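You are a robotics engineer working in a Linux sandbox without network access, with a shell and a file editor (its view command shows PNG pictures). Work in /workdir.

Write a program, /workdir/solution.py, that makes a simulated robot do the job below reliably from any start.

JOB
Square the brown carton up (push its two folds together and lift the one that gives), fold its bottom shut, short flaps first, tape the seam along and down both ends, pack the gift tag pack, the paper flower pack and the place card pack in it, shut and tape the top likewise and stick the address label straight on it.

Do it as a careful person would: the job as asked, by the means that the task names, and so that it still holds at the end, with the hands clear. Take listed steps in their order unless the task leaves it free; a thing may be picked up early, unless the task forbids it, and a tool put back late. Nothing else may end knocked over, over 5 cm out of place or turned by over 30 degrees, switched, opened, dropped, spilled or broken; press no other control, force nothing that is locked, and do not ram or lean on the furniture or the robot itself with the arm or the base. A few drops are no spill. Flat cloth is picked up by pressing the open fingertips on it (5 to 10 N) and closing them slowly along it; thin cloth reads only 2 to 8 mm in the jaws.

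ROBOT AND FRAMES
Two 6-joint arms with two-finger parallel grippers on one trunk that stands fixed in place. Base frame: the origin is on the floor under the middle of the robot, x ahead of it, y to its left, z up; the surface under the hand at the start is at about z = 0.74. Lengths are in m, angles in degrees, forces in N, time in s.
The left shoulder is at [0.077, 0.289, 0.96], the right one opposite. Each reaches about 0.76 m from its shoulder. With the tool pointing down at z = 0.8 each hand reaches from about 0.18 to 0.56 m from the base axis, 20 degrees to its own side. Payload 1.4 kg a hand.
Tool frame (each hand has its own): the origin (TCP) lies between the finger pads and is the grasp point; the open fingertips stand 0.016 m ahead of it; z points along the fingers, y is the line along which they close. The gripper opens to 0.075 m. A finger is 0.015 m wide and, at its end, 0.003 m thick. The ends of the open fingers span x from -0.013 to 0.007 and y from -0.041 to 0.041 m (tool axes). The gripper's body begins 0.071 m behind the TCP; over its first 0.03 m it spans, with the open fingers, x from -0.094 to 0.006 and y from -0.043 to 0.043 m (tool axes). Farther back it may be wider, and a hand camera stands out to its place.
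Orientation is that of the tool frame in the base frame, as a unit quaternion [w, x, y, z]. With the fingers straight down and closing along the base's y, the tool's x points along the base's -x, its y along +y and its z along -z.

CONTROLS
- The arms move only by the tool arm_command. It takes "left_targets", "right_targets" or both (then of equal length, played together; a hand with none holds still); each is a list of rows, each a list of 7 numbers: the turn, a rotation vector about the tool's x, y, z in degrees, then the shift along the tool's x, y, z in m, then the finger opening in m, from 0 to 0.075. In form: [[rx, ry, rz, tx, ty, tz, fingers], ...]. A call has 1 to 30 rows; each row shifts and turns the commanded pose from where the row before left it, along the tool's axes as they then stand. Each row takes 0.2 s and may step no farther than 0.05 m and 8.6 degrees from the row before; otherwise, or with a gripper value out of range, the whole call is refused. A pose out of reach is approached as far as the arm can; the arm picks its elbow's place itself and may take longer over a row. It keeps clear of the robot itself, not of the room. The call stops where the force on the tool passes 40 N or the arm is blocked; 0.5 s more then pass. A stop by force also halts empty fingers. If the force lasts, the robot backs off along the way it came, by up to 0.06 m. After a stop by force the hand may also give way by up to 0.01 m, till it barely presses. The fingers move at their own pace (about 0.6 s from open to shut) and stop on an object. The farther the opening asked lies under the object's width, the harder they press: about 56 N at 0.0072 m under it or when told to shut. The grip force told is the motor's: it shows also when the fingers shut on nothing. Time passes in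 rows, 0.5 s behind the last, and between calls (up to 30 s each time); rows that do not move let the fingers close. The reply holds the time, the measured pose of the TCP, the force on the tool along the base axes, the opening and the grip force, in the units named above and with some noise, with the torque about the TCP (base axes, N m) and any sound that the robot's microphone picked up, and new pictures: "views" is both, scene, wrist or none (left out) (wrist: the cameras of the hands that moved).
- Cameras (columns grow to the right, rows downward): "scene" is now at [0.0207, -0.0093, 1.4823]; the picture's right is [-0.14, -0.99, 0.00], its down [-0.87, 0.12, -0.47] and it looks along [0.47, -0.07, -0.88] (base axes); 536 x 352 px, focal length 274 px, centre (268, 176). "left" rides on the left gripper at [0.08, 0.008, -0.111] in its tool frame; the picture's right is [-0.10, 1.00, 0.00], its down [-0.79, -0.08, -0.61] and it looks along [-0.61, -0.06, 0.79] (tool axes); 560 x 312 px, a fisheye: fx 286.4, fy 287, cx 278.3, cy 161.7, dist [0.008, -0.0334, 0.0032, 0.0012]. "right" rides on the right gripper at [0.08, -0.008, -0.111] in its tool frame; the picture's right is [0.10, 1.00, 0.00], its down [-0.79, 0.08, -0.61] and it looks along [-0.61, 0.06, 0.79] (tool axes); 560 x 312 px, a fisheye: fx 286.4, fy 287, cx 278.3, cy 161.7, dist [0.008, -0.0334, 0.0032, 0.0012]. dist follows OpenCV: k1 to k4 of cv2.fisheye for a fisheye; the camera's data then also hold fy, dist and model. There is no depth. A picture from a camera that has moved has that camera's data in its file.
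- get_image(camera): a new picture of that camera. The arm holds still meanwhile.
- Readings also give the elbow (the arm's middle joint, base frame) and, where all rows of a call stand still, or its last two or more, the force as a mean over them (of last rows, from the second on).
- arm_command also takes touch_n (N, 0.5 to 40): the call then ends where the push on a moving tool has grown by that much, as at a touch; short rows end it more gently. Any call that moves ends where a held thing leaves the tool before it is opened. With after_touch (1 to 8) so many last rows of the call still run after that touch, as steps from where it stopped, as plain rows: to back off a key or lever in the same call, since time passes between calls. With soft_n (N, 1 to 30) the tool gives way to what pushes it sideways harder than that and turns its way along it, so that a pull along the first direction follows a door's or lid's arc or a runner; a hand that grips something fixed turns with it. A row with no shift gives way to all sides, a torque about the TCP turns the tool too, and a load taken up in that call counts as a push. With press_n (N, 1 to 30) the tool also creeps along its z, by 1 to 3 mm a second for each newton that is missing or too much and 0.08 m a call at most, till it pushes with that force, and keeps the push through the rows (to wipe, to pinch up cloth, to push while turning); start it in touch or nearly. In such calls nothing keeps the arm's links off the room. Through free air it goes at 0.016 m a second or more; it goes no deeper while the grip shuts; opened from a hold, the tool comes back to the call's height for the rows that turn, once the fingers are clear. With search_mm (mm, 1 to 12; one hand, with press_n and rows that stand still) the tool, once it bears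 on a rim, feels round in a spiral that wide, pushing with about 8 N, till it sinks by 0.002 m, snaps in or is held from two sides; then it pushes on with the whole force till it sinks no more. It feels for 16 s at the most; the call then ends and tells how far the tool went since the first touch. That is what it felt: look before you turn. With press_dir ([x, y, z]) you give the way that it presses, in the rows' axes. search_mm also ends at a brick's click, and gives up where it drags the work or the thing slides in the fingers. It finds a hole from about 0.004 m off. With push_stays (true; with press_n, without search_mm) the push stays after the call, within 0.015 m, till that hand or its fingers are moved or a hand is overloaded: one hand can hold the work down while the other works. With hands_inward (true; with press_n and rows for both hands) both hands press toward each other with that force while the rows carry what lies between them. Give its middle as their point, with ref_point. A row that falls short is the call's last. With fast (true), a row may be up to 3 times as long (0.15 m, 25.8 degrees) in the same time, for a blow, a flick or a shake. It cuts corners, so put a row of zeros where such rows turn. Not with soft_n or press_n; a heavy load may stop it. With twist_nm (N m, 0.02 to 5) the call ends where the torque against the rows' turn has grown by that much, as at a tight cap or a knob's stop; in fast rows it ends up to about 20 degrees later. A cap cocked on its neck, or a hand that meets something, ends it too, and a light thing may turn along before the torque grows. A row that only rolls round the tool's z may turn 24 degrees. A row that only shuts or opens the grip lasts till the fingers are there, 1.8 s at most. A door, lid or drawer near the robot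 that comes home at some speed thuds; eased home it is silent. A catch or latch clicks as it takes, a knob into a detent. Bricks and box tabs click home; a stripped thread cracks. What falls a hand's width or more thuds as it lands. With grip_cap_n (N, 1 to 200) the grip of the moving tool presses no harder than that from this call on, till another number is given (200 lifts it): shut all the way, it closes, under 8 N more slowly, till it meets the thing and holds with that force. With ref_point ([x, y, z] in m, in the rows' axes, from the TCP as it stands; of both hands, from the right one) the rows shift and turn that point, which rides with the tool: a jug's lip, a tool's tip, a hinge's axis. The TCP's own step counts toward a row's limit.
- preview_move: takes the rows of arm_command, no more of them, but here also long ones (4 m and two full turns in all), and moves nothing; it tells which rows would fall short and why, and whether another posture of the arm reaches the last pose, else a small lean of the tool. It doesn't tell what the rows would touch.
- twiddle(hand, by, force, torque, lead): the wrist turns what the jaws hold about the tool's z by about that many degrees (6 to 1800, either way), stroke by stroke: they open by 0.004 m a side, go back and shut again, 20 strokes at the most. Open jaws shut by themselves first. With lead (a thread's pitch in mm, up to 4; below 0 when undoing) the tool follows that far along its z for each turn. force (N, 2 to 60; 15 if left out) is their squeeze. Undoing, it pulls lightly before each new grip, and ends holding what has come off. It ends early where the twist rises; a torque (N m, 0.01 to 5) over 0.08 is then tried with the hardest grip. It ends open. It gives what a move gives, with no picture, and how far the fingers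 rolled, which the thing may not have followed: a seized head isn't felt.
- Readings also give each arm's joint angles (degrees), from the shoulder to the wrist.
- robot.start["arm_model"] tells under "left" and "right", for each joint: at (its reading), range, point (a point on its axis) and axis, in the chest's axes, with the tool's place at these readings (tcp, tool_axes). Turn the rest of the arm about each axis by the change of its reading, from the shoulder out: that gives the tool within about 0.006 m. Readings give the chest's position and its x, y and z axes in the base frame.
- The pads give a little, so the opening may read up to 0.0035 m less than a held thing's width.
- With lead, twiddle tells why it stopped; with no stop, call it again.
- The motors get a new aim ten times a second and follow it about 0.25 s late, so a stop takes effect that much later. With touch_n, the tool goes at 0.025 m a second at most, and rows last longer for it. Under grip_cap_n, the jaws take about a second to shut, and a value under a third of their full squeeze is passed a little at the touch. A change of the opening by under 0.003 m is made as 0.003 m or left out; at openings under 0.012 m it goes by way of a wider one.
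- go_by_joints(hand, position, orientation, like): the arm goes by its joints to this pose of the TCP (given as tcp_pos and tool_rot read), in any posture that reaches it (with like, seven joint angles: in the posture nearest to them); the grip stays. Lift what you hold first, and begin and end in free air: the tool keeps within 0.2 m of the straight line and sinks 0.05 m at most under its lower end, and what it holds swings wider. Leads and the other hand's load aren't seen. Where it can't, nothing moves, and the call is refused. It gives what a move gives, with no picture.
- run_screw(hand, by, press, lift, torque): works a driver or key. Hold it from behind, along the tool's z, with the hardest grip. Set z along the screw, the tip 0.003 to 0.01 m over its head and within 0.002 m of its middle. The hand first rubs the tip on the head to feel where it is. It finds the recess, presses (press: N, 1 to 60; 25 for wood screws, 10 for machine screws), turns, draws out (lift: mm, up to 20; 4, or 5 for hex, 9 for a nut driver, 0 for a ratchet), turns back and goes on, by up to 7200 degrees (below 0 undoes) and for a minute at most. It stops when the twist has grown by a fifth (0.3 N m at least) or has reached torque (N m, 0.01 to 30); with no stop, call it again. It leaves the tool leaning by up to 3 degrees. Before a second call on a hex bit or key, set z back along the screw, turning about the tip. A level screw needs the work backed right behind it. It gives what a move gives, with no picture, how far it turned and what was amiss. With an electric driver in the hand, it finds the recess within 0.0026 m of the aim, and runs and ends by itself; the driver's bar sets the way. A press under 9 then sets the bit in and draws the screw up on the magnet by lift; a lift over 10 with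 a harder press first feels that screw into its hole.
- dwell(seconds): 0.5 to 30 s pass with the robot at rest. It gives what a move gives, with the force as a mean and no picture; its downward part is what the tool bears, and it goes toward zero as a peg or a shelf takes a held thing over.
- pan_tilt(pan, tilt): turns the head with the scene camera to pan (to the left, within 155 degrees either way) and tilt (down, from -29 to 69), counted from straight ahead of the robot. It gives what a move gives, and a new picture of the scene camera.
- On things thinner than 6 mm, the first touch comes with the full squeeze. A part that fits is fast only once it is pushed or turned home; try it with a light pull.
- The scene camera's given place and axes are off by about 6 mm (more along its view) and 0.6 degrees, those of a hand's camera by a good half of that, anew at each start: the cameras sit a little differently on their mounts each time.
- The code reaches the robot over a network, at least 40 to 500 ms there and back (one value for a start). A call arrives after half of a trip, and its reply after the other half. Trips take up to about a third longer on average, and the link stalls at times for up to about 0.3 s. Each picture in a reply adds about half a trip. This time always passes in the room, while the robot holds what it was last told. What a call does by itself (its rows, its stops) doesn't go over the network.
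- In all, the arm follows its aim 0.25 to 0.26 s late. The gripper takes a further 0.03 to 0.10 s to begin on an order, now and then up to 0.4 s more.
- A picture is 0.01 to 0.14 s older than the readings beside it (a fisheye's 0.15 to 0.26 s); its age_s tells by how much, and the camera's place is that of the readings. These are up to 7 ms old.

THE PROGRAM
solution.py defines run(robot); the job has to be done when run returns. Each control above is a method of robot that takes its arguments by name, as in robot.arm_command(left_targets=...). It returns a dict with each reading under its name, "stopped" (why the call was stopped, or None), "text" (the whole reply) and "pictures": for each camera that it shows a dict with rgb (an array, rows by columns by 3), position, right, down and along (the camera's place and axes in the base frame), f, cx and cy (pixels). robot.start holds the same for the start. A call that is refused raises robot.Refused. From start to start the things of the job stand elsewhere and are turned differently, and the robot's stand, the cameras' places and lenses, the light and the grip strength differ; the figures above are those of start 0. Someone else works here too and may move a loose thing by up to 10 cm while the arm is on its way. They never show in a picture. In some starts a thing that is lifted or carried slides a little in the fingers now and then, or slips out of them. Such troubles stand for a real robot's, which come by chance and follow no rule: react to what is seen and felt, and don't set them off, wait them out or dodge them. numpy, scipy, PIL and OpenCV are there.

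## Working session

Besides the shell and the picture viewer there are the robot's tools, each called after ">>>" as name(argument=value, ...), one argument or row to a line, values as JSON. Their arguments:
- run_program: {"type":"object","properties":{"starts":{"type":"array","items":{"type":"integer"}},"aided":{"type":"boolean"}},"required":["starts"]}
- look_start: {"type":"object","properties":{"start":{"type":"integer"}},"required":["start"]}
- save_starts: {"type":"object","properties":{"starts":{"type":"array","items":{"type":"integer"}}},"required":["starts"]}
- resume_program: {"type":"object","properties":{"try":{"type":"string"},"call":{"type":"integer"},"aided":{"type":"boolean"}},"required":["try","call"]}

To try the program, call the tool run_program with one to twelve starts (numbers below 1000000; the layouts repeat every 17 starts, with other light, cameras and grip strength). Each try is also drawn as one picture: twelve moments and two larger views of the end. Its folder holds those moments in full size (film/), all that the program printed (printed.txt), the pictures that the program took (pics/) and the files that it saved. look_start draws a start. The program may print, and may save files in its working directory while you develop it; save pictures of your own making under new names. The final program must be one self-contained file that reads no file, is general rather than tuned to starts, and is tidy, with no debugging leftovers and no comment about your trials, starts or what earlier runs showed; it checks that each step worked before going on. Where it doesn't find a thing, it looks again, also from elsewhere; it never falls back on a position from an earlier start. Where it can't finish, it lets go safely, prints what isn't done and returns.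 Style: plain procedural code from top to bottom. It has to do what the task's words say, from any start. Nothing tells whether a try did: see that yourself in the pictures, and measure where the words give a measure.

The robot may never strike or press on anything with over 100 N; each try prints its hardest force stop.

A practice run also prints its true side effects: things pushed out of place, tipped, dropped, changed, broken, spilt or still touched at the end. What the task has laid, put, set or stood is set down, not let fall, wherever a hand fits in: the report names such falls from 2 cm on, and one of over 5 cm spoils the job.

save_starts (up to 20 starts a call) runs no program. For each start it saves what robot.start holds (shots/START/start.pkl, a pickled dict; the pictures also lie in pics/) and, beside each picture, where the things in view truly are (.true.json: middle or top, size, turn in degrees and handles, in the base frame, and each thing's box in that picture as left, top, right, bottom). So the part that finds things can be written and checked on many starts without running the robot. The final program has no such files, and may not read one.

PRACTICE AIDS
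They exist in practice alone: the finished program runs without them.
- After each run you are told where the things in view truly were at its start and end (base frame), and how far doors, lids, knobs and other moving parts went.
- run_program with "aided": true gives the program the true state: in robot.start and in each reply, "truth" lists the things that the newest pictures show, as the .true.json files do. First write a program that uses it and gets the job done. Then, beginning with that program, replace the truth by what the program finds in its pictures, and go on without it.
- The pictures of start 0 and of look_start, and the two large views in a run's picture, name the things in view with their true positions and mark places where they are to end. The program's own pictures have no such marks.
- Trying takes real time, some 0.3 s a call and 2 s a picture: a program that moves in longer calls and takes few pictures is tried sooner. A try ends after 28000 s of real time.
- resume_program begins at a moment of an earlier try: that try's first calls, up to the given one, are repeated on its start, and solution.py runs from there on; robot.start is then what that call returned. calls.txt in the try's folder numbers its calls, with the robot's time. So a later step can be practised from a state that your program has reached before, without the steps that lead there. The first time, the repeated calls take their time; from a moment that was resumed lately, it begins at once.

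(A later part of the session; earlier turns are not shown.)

```bash
cd /workdir; ls; wc -l src/*; cat dev/mk.sh; cat src/a_arm.py src/c_move.py
```

```text
__pycache__
bak
dev
pics
runs
shots
solution.py
src
start0
  146 src/a_arm.py
   97 src/b_plan.py
  185 src/c_move.py
  232 src/d_see.py
   66 src/e_things.py
  181 src/f_survey.py
  133 src/g_carton.py
  264 src/h_fold.py
  347 src/i_tape.py
  224 src/j_pack.py
   82 src/k_run.py
 1957 total
#!/bin/bash
# mk.sh [X.py] [RUNDIR CALL]: dev build; mk.sh final: clean build
cd /workdir
if [ "$1" = final ]; then cat src/?_*.py | grep -v "#dev$" > solution.py; python3 -m py_compile solution.py && date; exit; fi
cat src/?_*.py dev/y_dev.py dev/diag.py dev/common.py > solution.py; [ -n "$1" ] && [ "$1" != - ] && cat dev/$1 >> solution.py
python3 - "$2" "$3" >> solution.py <<'PY'
import sys,glob,pickle,base64
if sys.argv[1]:
    call=int(sys.argv[2])
    f=open(glob.glob('/workdir/runs/%s*'%sys.argv[1])[0]+'/state.pkl','rb'); st=None
    while True:
        try: n,*s=pickle.load(f)
        except EOFError: break
        if n==call: st=s
    assert st is not None
    print('\nRESUME_CALL=%d\nRESUME=%r'%(call,base64.b64encode(pickle.dumps(st))))
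else: print('\nRESUME_CALL=0\nRESUME=None')
PY
cat dev/z_dev.py >> solution.py; python3 -m py_compile solution.py && date
"""Squares a carton up, tapes its bottom, packs it, tapes its top and labels it."""
import math

import cv2
import numpy as np
from scipy.optimize import least_squares
from scipy.spatial.transform import Rotation

X, Y, Z = np.eye(3)
NOTHING = np.zeros(3)
HANDS = ('left', 'right')
SIDE = {'left': 1.0, 'right': -1.0}
OTHER = {'left': 'right', 'right': 'left'}
TABLE = 0.74

S = {}      # the robot, its last reply, what it was last told and what is known of its errors
WHERE = {}  # name: a thing's x, y and turn, as last seen
ROOM = {}   # name: the boxes (middle, axes, half sizes) that stand for a thing when moves are planned


class Trouble(Exception):
    """A step did not work."""


# ---------------------------------------------------------------- geometry

def vec(*v):
    return np.array(v, float)


def unit(v):
    return np.asarray(v, float) / np.linalg.norm(v)


def turn(v):
    """The matrix of a rotation vector in degrees."""
    return Rotation.from_rotvec(np.radians(v)).as_matrix()


def rot(axis, deg):
    return turn(np.multiply.outer(deg, axis))


def rotvec(R):
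    return np.degrees(Rotation.from_matrix(R).as_rotvec())


def frame(z, x):
    z = unit(z)
    x = unit(x - z * (x @ z))
    return np.column_stack([x, np.cross(z, x), z])


def sin(deg):
    return math.sin(math.radians(deg))


def cos(deg):
    return math.cos(math.radians(deg))


def wrap(deg, period=360):
    return (deg + period / 2) % period - period / 2


def flat(p, z=0.0):
    return vec(p[0], p[1], z)


def block(middle, size, axes=np.eye(3)):
    """The corners of a box as a prism: those of its base, then those of its top."""
    return middle + (np.array([(x, y, z) for z in (-1, 1) for x, y in ((-1, -1), (1, -1), (1, 1), (-1, 1))]) * size / 2) @ axes.T


def disc(middle, radius, height):
    return middle + np.array([(radius * cos(a), radius * sin(a), z) for z in (-height / 2, height / 2) for a in range(0, 360, 20)])


DOWN = frame(-Z, -X)


# ---------------------------------------------------------------- the arms

JOINT_LOW = vec(-140, -80, 33, -86, 6, -116)
JOINT_HIGH = vec(165, 110, 172, 85, 174, 116)
JOINT_STIFFNESS = vec(320, 350, 280, 12, 12, 12)
WRIST = vec(0.044, 0, 0.1665)
TIP = vec(0, 0, 0.016)
AS_READ = np.zeros(11)


def arm_root(h, errors):
    """An arm's errors are those of its six joints (degrees), and its root's shift (mm) and tilt (degrees)."""
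    errors = S['errors'][h] if errors is None else errors
    return errors[:6], vec(0.06, 0.3 * SIDE[h], 0.96) + errors[6:9] / 1000, turn(vec(*errors[9:], 0))


def links(h, q, errors=None):
    """Origin and axes of the upper arm, the forearm, the wrist and the tool, for one set of joint angles or many."""
    zeros, root, tilt = arm_root(h, errors)
    s, q = SIDE[h], (q + zeros).T
    swing = tilt @ rot(Z, -s * q[0])
    shoulder = root + swing @ vec(0.02, 0, 0)
    upper = swing @ rot(Y, q[1])
    elbow = shoulder + upper @ vec(0, 0, 0.264)
    fore = upper @ rot(Y, q[2])
    bent = fore @ rot(Y, q[3])
    wrist = elbow + fore @ vec(-0.06, 0, 0.245) + bent @ vec(0, 0, 0.074)
    R = bent @ rot(X, -s * (q[4] - 90)) @ rot(Z, -s * q[5])
    return (shoulder, upper), (elbow, fore), (wrist, bent), (wrist + R @ WRIST, R)


def fk(h, q, errors=None):
    return links(h, q, errors)[3]


def ik(h, p, R, errors=None):
    zeros, root, tilt = arm_root(h, errors)
    s, w, R = SIDE[h], (p - R @ WRIST - root) @ tilt, tilt.T @ R
    swing = math.atan2(w[1], w[0])
    c, n = math.cos(swing), math.sin(swing)
    x, _, z = R.T @ np.array([[c, -n, 0], [n, c, 0], [0, 0, 1]])
    pitch = (math.atan2(z[0], z[2]) + 1) % (2 * math.pi) - 1
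    side = math.asin(max(-1, min(1, -z[1])))
    cp, sp, cs, ss = math.cos(pitch), math.sin(pitch), math.cos(side), math.sin(side)
    roll = math.atan2(x @ (sp * ss, cs, cp * ss), x @ (cp, 0, -sp))
    u, v = math.hypot(w[0], w[1]) - 0.02 - 0.074 * sp, w[2] - 0.074 * cp
    a, b, d = 0.264, math.hypot(0.245, 0.06), math.hypot(u, v)
    bend = math.acos(max(-1, min(1, (d * d - a * a - b * b) / (2 * a * b))))
    q2 = math.atan2(u, v) - math.atan2(b * math.sin(bend), a + b * math.cos(bend))
    q3 = bend + math.atan2(0.06, 0.245) - max(0.0, d - a - b) * 10
    return np.degrees([-s * swing, q2, q3, pitch - q2 - q3, math.pi / 2 - s * side, -s * roll]) - zeros


def leeway(q):
    """By how many degrees the joints stay inside their ranges."""
    return min((q - JOINT_LOW).min(), (JOINT_HIGH - q).min())


def joint_torques(h, q, loads):
    """What the joints must give for the hand to exert these forces at these points."""
    (shoulder, upper), (elbow, fore), (wrist, bent), (_, R) = links(h, q)
    s, across = SIDE[h], upper[:, 1]
    axes = np.array([-s * Z, across, across, across, -s * bent[:, 0], -s * R[:, 2]])
    points = np.array([vec(0.06, 0.3 * s, 0), shoulder, elbow, wrist - 0.074 * bent[:, 2], wrist, wrist])
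    return sum(((axes * np.cross(at - points, f)).sum(1) for f, at in loads), np.zeros(6))


# ---------------------------------------------------------------- moving

def call(control, **arguments):
    try:
        S['reply'] = {**S['reply'], **getattr(S['robot'], control)(**arguments)}
    except S['robot'].Refused as refusal:
        raise Trouble(str(refusal))
    return S['reply']


def joints(h, reply=None):
    reply = reply or S['reply']
    w, x, y, z = reply[h + '_tool_rot']
    return ik(h, vec(*reply[h + '_tcp_pos']), Rotation.from_quat([x, y, z, w]).as_matrix(), AS_READ)


def pose(h):
    """Where the tool is."""
    return fk(h, joints(h))


def gap(h):
    return S['reply'][h + '_finger_gap']


def lag(h, q):
    """How far the tool is from where these joint angles put it, in cm or in pairs of degrees."""
    (p, R), (P, Q) = pose(h), fk(h, q)
    return max(100 * np.linalg.norm(P - p), np.linalg.norm(rotvec(R.T @ Q)) / 2)


def take_as_told(h):
    S['told'][h] = joints(h)
    S['aim'][h] = (*pose(h), [])


def anchor(h):
    """Rows are steps from the commanded pose. Where the count of that has gone astray, it is set anew."""
    if lag(h, S['told'][h]) > 1:
        take_as_told(h)
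        call('go_by_joints', hand=h, position=S['reply'][h + '_tcp_pos'], orientation=S['reply'][h + '_tool_rot'], like=S['reply'][h + '_joint angles'])


def unhurried(ways):
    """Adds rows where an elbow nears or leaves the stretch: there the hand keeps to its readings only if the arm goes slowly."""
    ways = {h: np.vstack([S['told'][h], way]) for h, way in ways.items()}
    strain = np.max([np.abs(np.diff(2.4 / np.sin(np.radians(np.maximum(way[:, 2] - 14, 14) / 2)))) for way in ways.values()], 0)
    at = np.concatenate([k + np.arange(1, n + 1) / n for k, n in enumerate(strain.astype(int) + 1)])
    return {h: np.column_stack([np.interp(at, range(len(way)), joint) for joint in way.T]) for h, way in ways.items()}


def play(ways, grips=None, hold=0, **options):
    """Sends joint angles as rows, the same number for each hand."""
    ways = {h: np.vstack([way, *[way[-1:]] * hold]) for h, way in unhurried(ways).items()}
    S['grip'].update(grips or {})
    for first in range(0, max(len(way) for way in ways.values()), 30):
        for h, way in ways.items():
            p, R = fk(h, np.vstack([S['told'][h], way[first:first + 30]]), AS_READ)
            back = np.swapaxes(R[:-1], 1, 2)
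            options[h + '_targets'] = np.column_stack([rotvec(back @ R[1:]), np.einsum('nij,nj->ni', back, np.diff(p, axis=0)),
                                                       np.full(len(back), S['grip'][h])]).tolist()
        reply = call('arm_command', **options)
        S['sounds'] += heard(reply)  #dev
        S['told'].update({h: way[:first + 30][-1] for h, way in ways.items()})
        if reply['stopped'] or ('out of reach' in reply['text'] and any(lag(h, S['told'][h]) > 3 for h in ways)):
            for h in ways:
                take_as_told(h)
            raise Trouble(reply['stopped'] or 'a move is out of reach')


def within_reach(h, p, R, pivot, low=JOINT_LOW, high=JOINT_HIGH):
    """Joint angles inside their ranges for a pose; where need be, the tool leans about the pivot."""
    def wrong(q):
        P, Q = fk(h, q)
        return np.r_[(P + Q @ pivot - p - R @ pivot) * 3000, rotvec(R.T @ Q)]
    q = ik(h, p, R)
    if np.all((low <= q) & (q <= high)):
        return q
    return least_squares(wrong, np.clip(q, low + 0.1, high - 0.1), bounds=(low, high), xtol=1e-5, ftol=1e-5).x


def order_for(h, p, R, loads):
    """The joint angles to ask for, so that the tool stands at p and R and exerts the loads (force, point in its own axes)."""
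    def bend(q):
        P, Q = fk(h, q)
        return np.degrees(joint_torques(h, q, [(f, P + Q @ at) for f, at in loads]) / JOINT_STIFFNESS)
    first = bend(np.clip(ik(h, p, R), JOINT_LOW, JOINT_HIGH))
    q = within_reach(h, p, R, loads[0][1] if loads else NOTHING, JOINT_LOW - np.minimum(first, 0), JOINT_HIGH - np.maximum(first, 0))
    return np.clip(q + bend(q), JOINT_LOW - 1, JOINT_HIGH + 1)


def tip(p, R, force=NOTHING):
    """The goal that has the fingertips at p, pushing with that force."""
    return p - R @ TIP, R, [(force, TIP)]


def go(step=0.03, grip=None, hold=0, **ways):
    """Moves the hands in straight lines through their lists of (p, R, loads)."""
    orders = {h: [] for h in ways}
    for k in range(max(len(way) for way in ways.values())):
        ends = {h: (S['aim'][h], way[min(k, len(way) - 1)]) for h, way in ways.items()}
        count = max(1, math.ceil(max(np.linalg.norm(b[0] - a[0]) for a, b in ends.values()) / step - 1e-6))
        while True:
            part = {}
            for h, (a, b) in ends.items():
                v = rotvec(a[1].T @ b[1])
                part[h] = [order_for(h, a[0] + (b[0] - a[0]) * t, a[1] @ turn(v * t),
                                     [(f * (1 - t), at) for f, at in a[2]] + [(f * t, at) for f, at in b[2]])
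                           for t in np.arange(1, count + 1) / count]
            poses = [fk(h, [(orders[h] or [S['told'][h]])[-1]] + part[h]) for h in ways]
            worst = max(max(np.linalg.norm(np.diff(p, axis=0), axis=1).max() / 0.048,
                            np.linalg.norm(rotvec(np.swapaxes(R[:-1], 1, 2) @ R[1:]), axis=1).max() / min(8.3, 420 * step)) for p, R in poses)
            if worst <= 1:
                break
            if count > 80:
                raise Trouble('a move is out of reach')
            count = max(count + 1, math.ceil(count * worst))
        for h in ways:
            orders[h] += part[h]
            S['aim'][h] = ends[h][1]
    play({h: np.array(orders[h]) for h in ways}, None if grip is None else dict.fromkeys(ways, grip), hold)


def fingers(h, opening, hold=2, squeeze=200):
    play({h: S['told'][h][None]}, {h: opening}, hold, grip_cap_n=squeeze)


def let_go(h, opening):
    S['held'][h] = None
    fingers(h, opening)


def travel(grip=None, but=(), **goals):
    """Takes the hands through free air to their (p, R, loads), together where they can."""
    for h in goals:
        anchor(h)
    now, end = dict(S['told']), {h: order_for(h, *goal) for h, goal in goals.items()}
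    plans = []
    if len(goals) == 2:
        ways = {h: free_way(h, now[h], end[h], but=but) for h in HANDS}
        if all(way is not None for way in ways.values()):
            count = max(len(way) for way in ways.values())
            ways = {h: way[np.minimum(np.arange(count), len(way) - 1)] for h, way in ways.items()}
            if lack(arm_gap(ways), 0.05).max() < 0.012:
                plans = [ways]
    for order in (list(goals), list(goals)[::-1]):
        if not plans:
            stands = dict(now)
            for h in order:
                plans.append({h: free_way(h, now[h], end[h], stands[OTHER[h]], but)})
                stands[h] = end[h]
            if any(way is None for ways in plans for way in ways.values()):
                plans = []
    if not plans:
        raise Trouble('no free way for the hand')
    for ways in plans:
        play({h: way[1:] for h, way in ways.items()}, None if grip is None else dict.fromkeys(ways, grip))
        S['aim'].update({h: goals[h] for h in ways})


def aim_as_told():
    S['aim'] = {h: (*fk(h, S['told'][h]), []) for h in HANDS}


def both(goal, stages, **options):
    """Moves both hands through the goals that goal(h, *stage) gives."""
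    go(**{h: [goal(h, *stage) for stage in stages] for h in HANDS}, **options)


def fingertips(h):
    p, R = pose(h)
    return p + R @ TIP


def begin(robot):
    for known in (S, WHERE, ROOM):
        known.clear()
    S.update(robot=robot, reply=robot.start, told={}, aim={}, colours={}, guesses=[], errors=dict.fromkeys(HANDS, AS_READ))
    S.update(held=dict.fromkeys(HANDS), mount=dict.fromkeys(('scene',) + HANDS, np.zeros(6)))
    S['grip'] = {h: min(gap(h), 0.075) for h in HANDS}
    S['sounds'] = []  #dev
    for h in HANDS:
        take_as_told(h)
```

```bash
cd /workdir; cat src/b_plan.py src/d_see.py src/e_things.py
```

```text
# ---------------------------------------------------------------- keeping clear

ARM_BALLS = (np.array([(0, 0, z, 0.045) for z in np.linspace(0, 0.264, 6)]),
             np.array([(-0.06, 0, z, 0.036) for z in np.linspace(0, 0.245, 7)] + [(-0.02, 0, 0, 0.072), (-0.06, 0, 0.245, 0.048)]),
             np.array([(-0.04, 0, 0, 0.035), (-0.085, 0, 0, 0.035)]))
FINGER_BALLS = np.array([(-0.001, 0.002, 0.01, 0.007), (-0.008, 0.004, -0.005, 0.012), (-0.014, 0.005, -0.025, 0.018),
                         (-0.012, 0.008, -0.05, 0.018), (-0.045, 0.008, -0.045, 0.018), (-0.08, 0.008, -0.06, 0.016)])
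HAND_BALLS = np.array([(x, y, -0.081, 0.019) for x in (-0.08, -0.045, -0.01) for y in (-0.028, 0, 0.028)]
                      + [(-0.045, 0, z, 0.03) for z in (-0.115, -0.14, -0.17)]
                      + [(0.03, 0, -0.122, 0.008), (0.055, 0, -0.122, 0.008), (0.088, 0, -0.121, 0.027)])
ROBOT_PLATE = (vec(-0.1, 0, 0.85), np.eye(3), vec(0.273, 0.42, 0.07))
ROBOT_MAST = (vec(-0.05, 0, 1.2), np.eye(3), vec(0.08, 0.08, 0.35))


def balls(h, q, opening=None, load=True):
    """Middles and radii of the balls that stand for an arm and what it holds; the upper arm's come first."""
    finger = FINGER_BALLS + (0, (S['grip'][h] if opening is None else opening) / 2, 0, 0)
    groups = ARM_BALLS + (np.vstack([HAND_BALLS, finger, finger * (1, -1, 1, 1), *LOAD_BALLS.get(load and S['held'][h], ())]),)
    middles = [o[..., None, :] + g[:, :3] @ np.swapaxes(A, -1, -2) for (o, A), g in zip(links(h, q), groups)]
    return np.concatenate(middles, -2), np.concatenate([g[:, 3] for g in groups])


def outside(points, box):
    middle, axes, half = box
    e = np.abs((points - middle) @ axes) - half
    return np.linalg.norm(np.maximum(e, 0), axis=-1) + np.minimum(e.max(-1), 0)


def room_gap(h, q, opening=None, but=()):
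    """How far the arm stays from itself, from the line above its shoulder, the table and all things but those named."""
    middles, radii = balls(h, q, opening)
    own = np.linalg.norm(middles[..., 17:, None, :] - middles[..., None, :4, :], axis=-1).min(-1) - radii[17:] - 0.05
    own = np.minimum(own, np.linalg.norm(middles[..., 17:, :2] - middles[..., :1, :2], axis=-1) - 0.08)
    middles, radii = middles[..., 3:, :], radii[3:]
    d = middles[..., 2] - TABLE
    for box in [b for name in ROOM if name not in but for b in ROOM[name]] + [ROBOT_PLATE, ROBOT_MAST]:
        d = np.minimum(d, outside(middles, box))
    return np.minimum((d - radii).min(-1), own.min(-1))


def arm_gap(q):
    """How far the two arms stay from each other."""
    (a, ra), (b, rb) = (balls(h, q[h]) for h in HANDS)
    a, b = a[..., 6:, None, :], b[..., None, 6:, :]
    return (np.linalg.norm(a - b, axis=-1) - ra[6:, None] - rb[6:]).min((-1, -2))


def ease(h, goal, opening, but=()):
    """How well a hand gets to a goal: the least of its joints' leeway (degrees) and its room (mm)."""
    q = ik(h, *goal[:2])
    return leeway(q) if leeway(q) < 0 else min(leeway(q), 1000 * room_gap(h, q, opening, but) + 6)


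def joint_rows(h, way):
    """Joint angles along a way, as far apart as one row may go."""
    p, R = fk(h, way)
    steps = np.maximum(np.linalg.norm(np.diff(p, axis=0), axis=1) / 0.046,
                       np.linalg.norm(rotvec(np.swapaxes(R[:-1], 1, 2) @ R[1:]), axis=1) / 7.9)
    along = np.concatenate([[0], np.cumsum(steps + 1e-9)])
    at = np.linspace(0, along[-1], math.ceil(along[-1]) + 1)
    return np.column_stack([np.interp(at, along, joint) for joint in way.T])


def lack(gaps, wanted):
    """By how much each point of a way lacks the wanted room; near its ends it needs no more than there."""
    grown = np.linspace(0, 0.2, gaps.shape[-1])
    return np.maximum(0, np.minimum(wanted, np.minimum(gaps[..., :1] + grown, gaps[..., -1:] + grown[::-1])) - gaps)


def free_way(h, q0, q1, other=None, but=()):
    """A short way between two sets of joint angles that keeps clear of the room and of the other arm, or None."""
    t = np.linspace(0, 1, 28)
    waves = np.sin(np.outer(t, (1, 2, 3)) * math.pi)

    def judge(bends):
        ways = q0 + np.outer(t, q1 - q0) + waves @ bends
        ways = np.clip(ways, np.minimum(JOINT_LOW, np.minimum(q0, q1)), np.maximum(JOINT_HIGH, np.maximum(q0, q1)))
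        every = ways.reshape(-1, 6)
        short = lack(room_gap(h, every, but=but).reshape(len(ways), -1), 0.035)
        if other is not None:
            short = np.maximum(short, lack(arm_gap({h: every, OTHER[h]: other}).reshape(len(ways), -1), 0.05))
        length = np.linalg.norm(np.diff(ways, axis=1) * (1.5, 1.5, 1.2, 1, 1, 0.8), axis=2).sum(1)
        cost = length + 1500 * short.sum(1) + 6000 * short.max(1)
        rank = np.argsort(cost)
        return cost[rank[0]], short[rank[0]].max(), ways[rank[0]], bends[rank[:8]]
    best = judge(np.zeros((1, 3, 6)))
    rng = np.random.default_rng(0)
    for width in (1.0, 1.5, 2.2):
        if best[1] > 0.012:
            middle, spread = np.zeros((3, 6)), np.outer((1, 0.5, 0.3), (12, 14, 18, 18, 14, 14)) * width
            for _ in range(9):
                found = judge(middle + spread * rng.normal(size=(50, 3, 6)))
                middle, spread = found[3].mean(0), 0.45 * spread + 0.55 * found[3].std(0)
                best = min(best, found, key=lambda f: f[0])
    return joint_rows(h, best[2]) if best[1] <= 0.024 else None


# ---------------------------------------------------------------- seeing

def project(pic, points):
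    """The pixels of points of the base frame."""
    c = (points - pic['at']) @ pic['axes']
    if pic.get('model') != 'fisheye':
        return (pic['cx'], pic['cy']) + pic['f'] * c[..., :2] / np.maximum(c[..., 2:], 1e-3)
    r = np.linalg.norm(c[..., :2], axis=-1, keepdims=True) + 1e-12
    angle = np.minimum(np.arctan2(r, c[..., 2:]), 1.45)
    bent = angle * np.polyval([*pic['dist'][::-1], 1], angle ** 2)
    return (pic['cx'], pic['cy']) + (pic['f'], pic['fy']) * c[..., :2] * bent / r


def rays(pic, pixels):
    """The directions in the base frame that these pixels look in."""
    c = (np.asarray(pixels, float) - (pic['cx'], pic['cy'])) / (pic['f'], pic.get('fy', pic['f']))
    if pic.get('model') == 'fisheye':
        angle = r = np.linalg.norm(c, axis=-1, keepdims=True) + 1e-12
        for _ in range(8):
            angle = r / np.polyval([*pic['dist'][::-1], 1], np.minimum(angle, 1.45) ** 2)
        c = c / r * np.tan(np.minimum(angle, 1.45))
    return np.concatenate([c, np.ones_like(c[..., :1])], -1) @ pic['axes'].T


def on_plane(pic, pixels, z):
    d = rays(pic, pixels)
    return pic['at'] + d * (z - pic['at'][2]) / np.minimum(d[..., 2:], -1e-3)


def sample(image, pixels):
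    """The image at these pixels; 0 outside it."""
    pixels = np.asarray(pixels, np.float32)
    grid = pixels.reshape(-1, pixels.shape[-2], 2)
    return cv2.remap(image, grid, None, cv2.INTER_LINEAR, borderMode=cv2.BORDER_CONSTANT).reshape(pixels.shape[:-1] + image.shape[2:])


def camera_pose(pic, errors, mount):
    """Where a camera truly is, given the errors of its arm and of its mount (degrees, mm)."""
    at, axes = vec(*pic['position']), frame(pic['along'], vec(*pic['right']))
    at, axes = at + axes @ mount[3:] / 1000, axes @ turn(mount[:3])
    if pic['camera'] in HANDS:
        h = pic['camera']
        (p0, R0), (p1, R1) = fk(h, pic['joints'][h], AS_READ), fk(h, pic['joints'][h], errors[h])
        at, axes = p1 + R1 @ R0.T @ (at - p0), R1 @ R0.T @ axes
    return {'at': at, 'axes': axes}


def hand_parts(h, q, opening):
    p, R = fk(h, q)
    finger = np.vstack([block(vec(-0.0445, 0.015, -0.071), vec(0.101, 0.03, 0))[:4], block(vec(-0.0015, 0.0015, 0.016), vec(0.015, 0.003, 0))[:4]])
    finger += Y * opening / 2
    return [(None, p + c @ R.T) for c in (finger, finger * (1, -1, 1), block(vec(-0.045, 0, -0.075), vec(0.1, 0.1, 0.02)))]


def card_colour(pic, colours):
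    """How a camera shows the flat carton; before that is found, how it shows the warmest part of the table's middle."""
    known = 'flat carton' in WHERE
    middle, half = (flat(WHERE['flat carton']), 0.07) if known else (vec(0.42, -0.2, 0), 0.2)
    pixels = project(pic, middle + np.stack(np.meshgrid(*[np.linspace(-half, half, 30)] * 2, [TABLE]), -1).reshape(-1, 3))
    seen = sample(colours, pixels)[sample(pic['free'], pixels) > 0.99]
    if len(seen) < 20:
        raise Trouble('a camera does not show the carton')
    return np.median(seen[seen[:, 0] >= np.percentile(seen[:, 0], 20 if known else 70)], 0)


def develop(camera, reply):
    """A reply's picture with its camera's true pose, its colours as against the carton's, and where the robot hides the room."""
    pic = dict(reply['pictures'][camera], camera=camera, joints={h: joints(h, reply) for h in HANDS}, maps={})
    pic.update(camera_pose(pic, S['errors'], S['mount'][camera]))
    r, g, b = np.moveaxis(np.log(pic['rgb'].astype(np.float32) + 8), -1, 0)
    colours = np.dstack([r - b, g - (r + b) / 2 - 0.13 * (r - b), (r + g + b) / 3])
    if camera in HANDS:
        hidden = paint(pic, hand_parts(camera, pic['joints'][camera], reply[camera + '_finger_gap']))
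    else:
        hidden = paint(pic, [(None, block(vec(0.1, 0, 0.89), vec(0.1, 0.82, 0.02)))])
    hidden = cv2.dilate(hidden, np.ones((9, 9)))
    for h in set(HANDS) - {camera}:
        middles, radii = balls(h, pic['joints'][h], load=False)
        depths = (middles - pic['at']) @ pic['axes'][:, 2]
        for pixel, radius, depth in zip(project(pic, middles), radii, depths):
            if depth > 0.06 and np.abs(pixel - (pic['cx'], pic['cy'])).max() < 330:
                cv2.circle(hidden, pixel.astype(int).tolist(), int(pic['f'] * radius / depth), 1, -1)
    pic['free'] = (hidden == 0).astype(np.float32)
    if camera not in S['colours']:
        S['colours'][camera] = card_colour(pic, colours)
    pic['warm'], pic['green'], pic['light'] = np.moveaxis(colours - S['colours'][camera], -1, 0)
    return pic


def look(camera):
    return develop(camera, call('get_image', camera=camera))


def colour_map(pic, colour):
    """Per pixel: 1 where it has that colour, -1 where it has not, 0 where that cannot be told."""
    if colour not in pic['maps']:
        warm, green, light = pic['warm'], pic['green'], pic['light']
        tests = {'brown': lambda: [(warm + 0.13) / 0.11, (green + 0.1) / 0.04],
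                 'pink': lambda: [(-green - 0.065) / 0.04, (warm + 0.56) / 0.08],
                 'green': lambda: [(green - 0.05) / 0.025, (warm + 0.8) / 0.1, (-0.05 - warm) / 0.1, (246.0 - pic['rgb'][..., 0]) / 5],
                 'blue': lambda: [(-1.26 * warm - 2 * green - 0.86) / 0.12, (warm + 1.4) / 0.1],
                 'navy': lambda: [(-warm - 0.85) / 0.2],
                 'orange': lambda: [(warm - 0.2) / 0.2],
                 'black': lambda: [(-light - 0.2) / 0.2, (-warm - 0.36) / 0.08],
                 'white': lambda: [(light + 0.05) / 0.3, (-warm - 0.39) / 0.08]}[colour]()
        known = pic['free'] if colour in ('black', 'white') else pic['free'] * np.clip((light + 1.8) / 0.4, 0, 1)
        if colour in ('pink', 'green'):
            known = known * (pic['rgb'][..., 1] < 250)
        pic['maps'][colour] = (np.clip(np.min(tests, 0), -1, 1) * known).astype(np.float32)
    return pic['maps'][colour]


def rim_edges(pic, corners):
    """Those edges of a prism that form its outline in a picture, as pairs of corner numbers."""
    n = len(corners) // 2
    i, j = np.arange(n), (np.arange(n) + 1) % n
    a, b, c = np.array([np.r_[i, 0, n], np.r_[j, 1, n + 1], np.r_[i + n, 2, n + 2]])
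    normals = np.cross(corners[b] - corners[a], corners[c] - corners[a])
    faces = ((pic['at'] - corners[a]) * normals).sum(1) * ((corners[a] - corners.mean(0)) * normals).sum(1) > 0
    edges = np.column_stack([np.r_[i, i + n, j], np.r_[j, j + n, j + n]])
    return edges[np.r_[faces[:n] != faces[n], faces[:n] != faces[n + 1], faces[:n] != faces[j]]]


def paint(pic, parts):
    """An image that holds, for each pixel, the number of the last of the parts (colour, corners) to cover it, from 1 on."""
    image = np.zeros(pic['rgb'].shape[:2], np.uint8)
    t = np.linspace(0, 1, 5)[:, None, None]
    for number, (_, corners) in enumerate(parts, 1):
        ends = corners[rim_edges(pic, corners)]
        pixels = np.clip(project(pic, ends[:, 0] * t + ends[:, 1] * (1 - t)).reshape(-1, 2), -2000, 2000)
        if len(pixels):
            cv2.fillConvexPoly(image, cv2.convexHull(np.round(pixels * 8).astype(np.int32)), number, shift=3)
    return image


def outline(pic, parts, reach):
    """Points on the parts' outlines (as weights of their corners), the outward normals, and where the picture has the edge."""
    image = paint(pic, parts).astype(np.float32)
    corners = np.vstack([c for _, c in parts])
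    kinds = np.array([None] + [colour for colour, _ in parts])
    offsets = np.arange(-reach - 3, reach + 4)
    found, first, count = [], 0, 0
    for colour, own in parts:
        for a, b in rim_edges(pic, own) + first if colour else ():
            n = min(40, int(np.linalg.norm(np.diff(project(pic, corners[[a, b]]), axis=0)) / 4))
            if n == 0:
                continue
            weights = np.zeros((n, len(corners)))
            weights[:, b] = (np.arange(n) + 0.5) / n
            weights[:, a] = 1 - weights[:, b]
            points = weights @ corners
            pixels = project(pic, points)
            along = project(pic, points + 0.01 * (corners[b] - corners[a])) - pixels
            normals = along[:, ::-1] * (1, -1) / (np.linalg.norm(along, axis=1, keepdims=True) + 1e-9)
            normals *= np.sign(((pixels - project(pic, points + 0.01 * (own.mean(0) - points))) * normals).sum(1))[:, None]
            inner, outer = (kinds[np.round(sample(image, np.round(pixels + k * normals))).astype(int)] for k in (-1.0, 2.5))
            profile = sample(colour_map(pic, colour), pixels[:, None] + offsets[:, None] * normals[:, None])
            shown = (inner == colour) & (outer != colour) & (np.abs(profile[:, [reach, reach + 6]]).min(1) > 0.05)
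            sums = np.cumsum(profile, 1)
            steps = (2 * sums[:, 3:-3] - sums[:, :-6] - sums[:, 6:]) / 3
            best = np.argmax(steps - 0.5 * (offsets[3:-3] / reach) ** 2, 1)
            rows = np.arange(n)
            window = profile[rows[:, None], best[:, None] + np.arange(1, 7)]
            high, low = window[:, :2].max(1), window[:, 4:].min(1)
            shift = offsets[best] + 0.5 + np.clip((window - low[:, None]) / np.maximum(high - low, 0.5)[:, None], 0, 1).sum(1)
            good = (inner == colour) & (outer != colour) & (steps[rows, best] > 1.1)
            count += (shown | good).sum()
            found.append((weights[good], normals[good], (pixels + shift[:, None] * normals)[good]))
        first += len(own)
    return [np.vstack(f) for f in zip(*found or [(np.zeros((0, len(corners))), np.zeros((0, 2)), np.zeros((0, 2)))])] + [count]


def misses(pic, parts, edges):
    weights, normals, pixels = edges[:3]
    return ((project(pic, weights @ np.vstack([c for _, c in parts])) - pixels) * normals).sum(1)


def fit(pics, model, guess, spread, reaches=(12, 8, 5, 3, 3)):
    """Lays a model's outline on the pictures. Returns its numbers and the share of the outline that fits.

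    The cameras never agree exactly, so each of several pictures may shift by a few pixels."""
    count = len(guess)
    slack = [0.7 if pic['camera'] == 'scene' else 2.0 for pic in pics[:None if len(pics) > 1 else 0]]
    guess, spread = np.r_[guess, np.zeros(2 * len(slack))], np.r_[spread, np.repeat(slack, 2)]

    def shifted(x):
        return [dict(pic, cx=pic['cx'] + dx, cy=pic['cy'] + dy) for pic, (dx, dy) in zip(pics, x[count:].reshape(-1, 2))] or pics

    def residuals(x):
        parts = model(x[:count])
        return np.concatenate([misses(pic, parts, e) for pic, e in zip(shifted(x), edges)])
    x = guess.copy()
    for reach in reaches:
        edges = [outline(pic, model(x[:count]), reach) for pic in shifted(x)]
        r = residuals(x)
        J = np.column_stack([residuals(x + d) - r for d in np.diag(spread) * 0.01]) * 100
        step = np.zeros(len(x))
        for _ in range(6):
            w = 0.25 / (1 + ((r + J @ step) / (reach / 4)) ** 2) ** 2 / (reach / 3) ** 2
            step = -np.linalg.solve(J.T @ (J * w[:, None]) + np.eye(len(x)), J.T @ (w * r) + (x - guess) / spread)
        x = x + step * spread
    return x[:count], (np.abs(r + J @ step) < 1.2).sum() / max(20, sum(e[3] for e in edges))


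def search(pic, model, guess, reach, turns):
    """Shifts and turns a model (x, y, turn, ...) to where a picture's colours match it best. Returns its numbers and the match, up to 1."""
    cell, best = 0.003, (guess, -1.0)
    corners = np.vstack([c for _, c in model(guess)])
    half = int(np.linalg.norm(corners[:, :2] - guess[:2], axis=1).max() / cell + np.ptp(corners[:, 2]) / cell) + 6
    n = int(reach / cell) + 1
    steps = np.arange(-half - n, half + n + 1) * cell
    pixels = project(pic, np.stack(np.meshgrid(guess[0] + steps, guess[1] + steps, corners[:, 2].mean(), indexing='ij'), -1)[:, :, 0])
    colours = {colour for colour, _ in model(guess)} - {None}
    maps = {colour: sample(colour_map(pic, colour), pixels) for colour in colours}
    for more in turns:
        numbers = np.r_[guess[:2], guess[2] + more, guess[3:]]
        parts = model(numbers)
        image = np.round(sample(paint(pic, parts), np.round(pixels[n:-n, n:-n]))).astype(int)
        kinds = np.array(['room'] + [colour for colour, _ in parts])[image]
        match = 0
        for colour in colours:
            inside = (kinds == colour).astype(np.float32)
            ring = cv2.dilate(inside, np.ones((9, 9))) * (kinds == 'room')
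            pattern = (inside / (inside.sum() + 1) - 0.5 * ring / (ring.sum() + 1)).astype(np.float32)
            whole, sure = (cv2.matchTemplate(m, pattern, cv2.TM_CCORR) for m in (maps[colour], np.maximum(maps[colour], 0)))
            match = match + np.minimum((whole + 0.5) / 2, 1.5 * sure) / len(colours)
        if match.max() > best[1]:
            numbers[:2] += (np.array(np.unravel_index(match.argmax(), match.shape)) - n) * cell
            best = (numbers, match.max())
    return best


# ---------------------------------------------------------------- the things

PACKS = {'gift tag pack': ('pink', vec(0.092, 0.056, 0.024)),
         'paper flower pack': ('green', vec(0.08, 0.056, 0.034)),
         'place card pack': ('blue', vec(0.096, 0.054, 0.03))}
GUN_HEIGHT = 0.769
HANDLE, ROLL = vec(-0.195, 0.033, -0.007), vec(-0.108, 0.0575, 0)
GUN_PARTS = [('navy', block(vec(-0.235, 0.033, 0), vec(0.12, 0.024, 0.032))), ('orange', disc(ROLL, 0.055, 0.05)),
             ('navy', disc(ROLL + Z * 0.025, 0.037, 0.002)), (None, disc(NOTHING, 0.0125, 0.05))]
SHAPES = {name: [(colour, block(Z * (TABLE + size[2] / 2), size)), (None, block(Z * (TABLE + size[2]), size * (0.84, 0.76, 0.01)))]
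          for name, (colour, size) in PACKS.items()}
SHAPES['feeder'] = [('black', block(vec(0, 0, 0.777), vec(0.118, 0.12, 0.074))), ('white', block(vec(-0.033, 0, 0.815), vec(0.1, 0.064, 0.0005)))]
SHAPES['gun'] = [(colour, corners + Z * GUN_HEIGHT) for colour, corners in GUN_PARTS]
SHAPES['standing gun'] = [(colour, (corners - ROLL) @ (rot(Y, -21) @ rot(X, -90)).T + Z * (TABLE + 0.055)) for colour, corners in GUN_PARTS]
SHAPES['flat carton'] = [('brown', block(vec(0, y, z), vec(*size), rot(X, slope))) for y, z, size, slope in (
    (0.075, 0.742, (0.243, 0.214, 0.003), 0), (0.075, 0.742, (0.091, 0.222, 0.004), 0), (0.11, 0.7475, (0.237, 0.146, 0.003), -2),
    (0.11, 0.7475, (0.091, 0.152, 0.004), -2), (-0.11, 0.7465, (0.237, 0.146, 0.003), 0), (-0.075, 0.7505, (0.243, 0.214, 0.003), 0),
    (-0.075, 0.7495, (0.091, 0.222, 0.006), 0))]
USUAL_AREA = {'flat carton': (0.42, -0.2, 0), 'gun': (0.55, -0.45, 0), 'feeder': (0.5, 0.05, 0), **dict.fromkeys(PACKS, (0.38, 0.05, 0))}
LOAD_BALLS = {'label': [(0, 0, z, 0.035) for z in (0.035, 0.075)], **dict.fromkeys(PACKS, [(x, 0, 0.012, 0.028) for x in (-0.025, 0, 0.025)])}
AWAY = {h: (vec(0.15, SIDE[h] * 0.54, 1.0), rot(Z, SIDE[h] * 70) @ DOWN, []) for h in HANDS}


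def placed(parts, v, up=0.0):
    return [(colour, corners @ rot(Z, v[2]).T + flat(v, up)) for colour, corners in parts]


def model_of(name, up=0.0):
    return lambda v: placed(SHAPES[name], v, up)


def note(name, v, parts=None):
    """Keeps where a thing is, and the room that it takes."""
    WHERE[name] = np.array(v, float)
    W = rot(Z, v[2])
    ROOM[name] = [(flat(v) + W @ (c.min(0) + c.max(0)) / 2, W, np.ptp(c, axis=0) / 2) for _, c in parts or SHAPES[name]]


def sight(model, pic, guess, reach, turns):
    """Where a picture shows a model near a guess, and how surely; 0 if it does not show it."""
    v, match = search(pic, model, vec(*guess), reach, turns)
    if np.linalg.norm(v[:2] - guess[:2]) > 0.04:
        v, match = search(pic, model, v, 0.03, (-12, -6, 0, 6, 12))
    v, share = fit([pic], model, v, (0.01, 0.01, 6), (5, 4, 3, 3))
    S['seen'] = ('thing', round(float(match), 2), round(share, 2))  #dev
    return v, (match + share) * (match >= 0.2 and share >= 0.15)


def locate(name, pic, guess, reach, turns):
    """Finds a thing near a guess and notes it. Tells whether it was there."""
    v, sure = sight(model_of(name), pic, guess, reach, turns)
    if sure:
        note(name, v)
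    return sure > 0


def every_turn(name):
    return {'flat carton': np.arange(-90, 90, 7.5), **dict.fromkeys(PACKS, np.arange(-90, 90, 15))}.get(name, np.arange(-180, 180, 15))


def survey(pic):
    """Finds the things on the table."""
    for name, middle in USUAL_AREA.items():
        locate(name, pic, middle, 0.35, every_turn(name))
```

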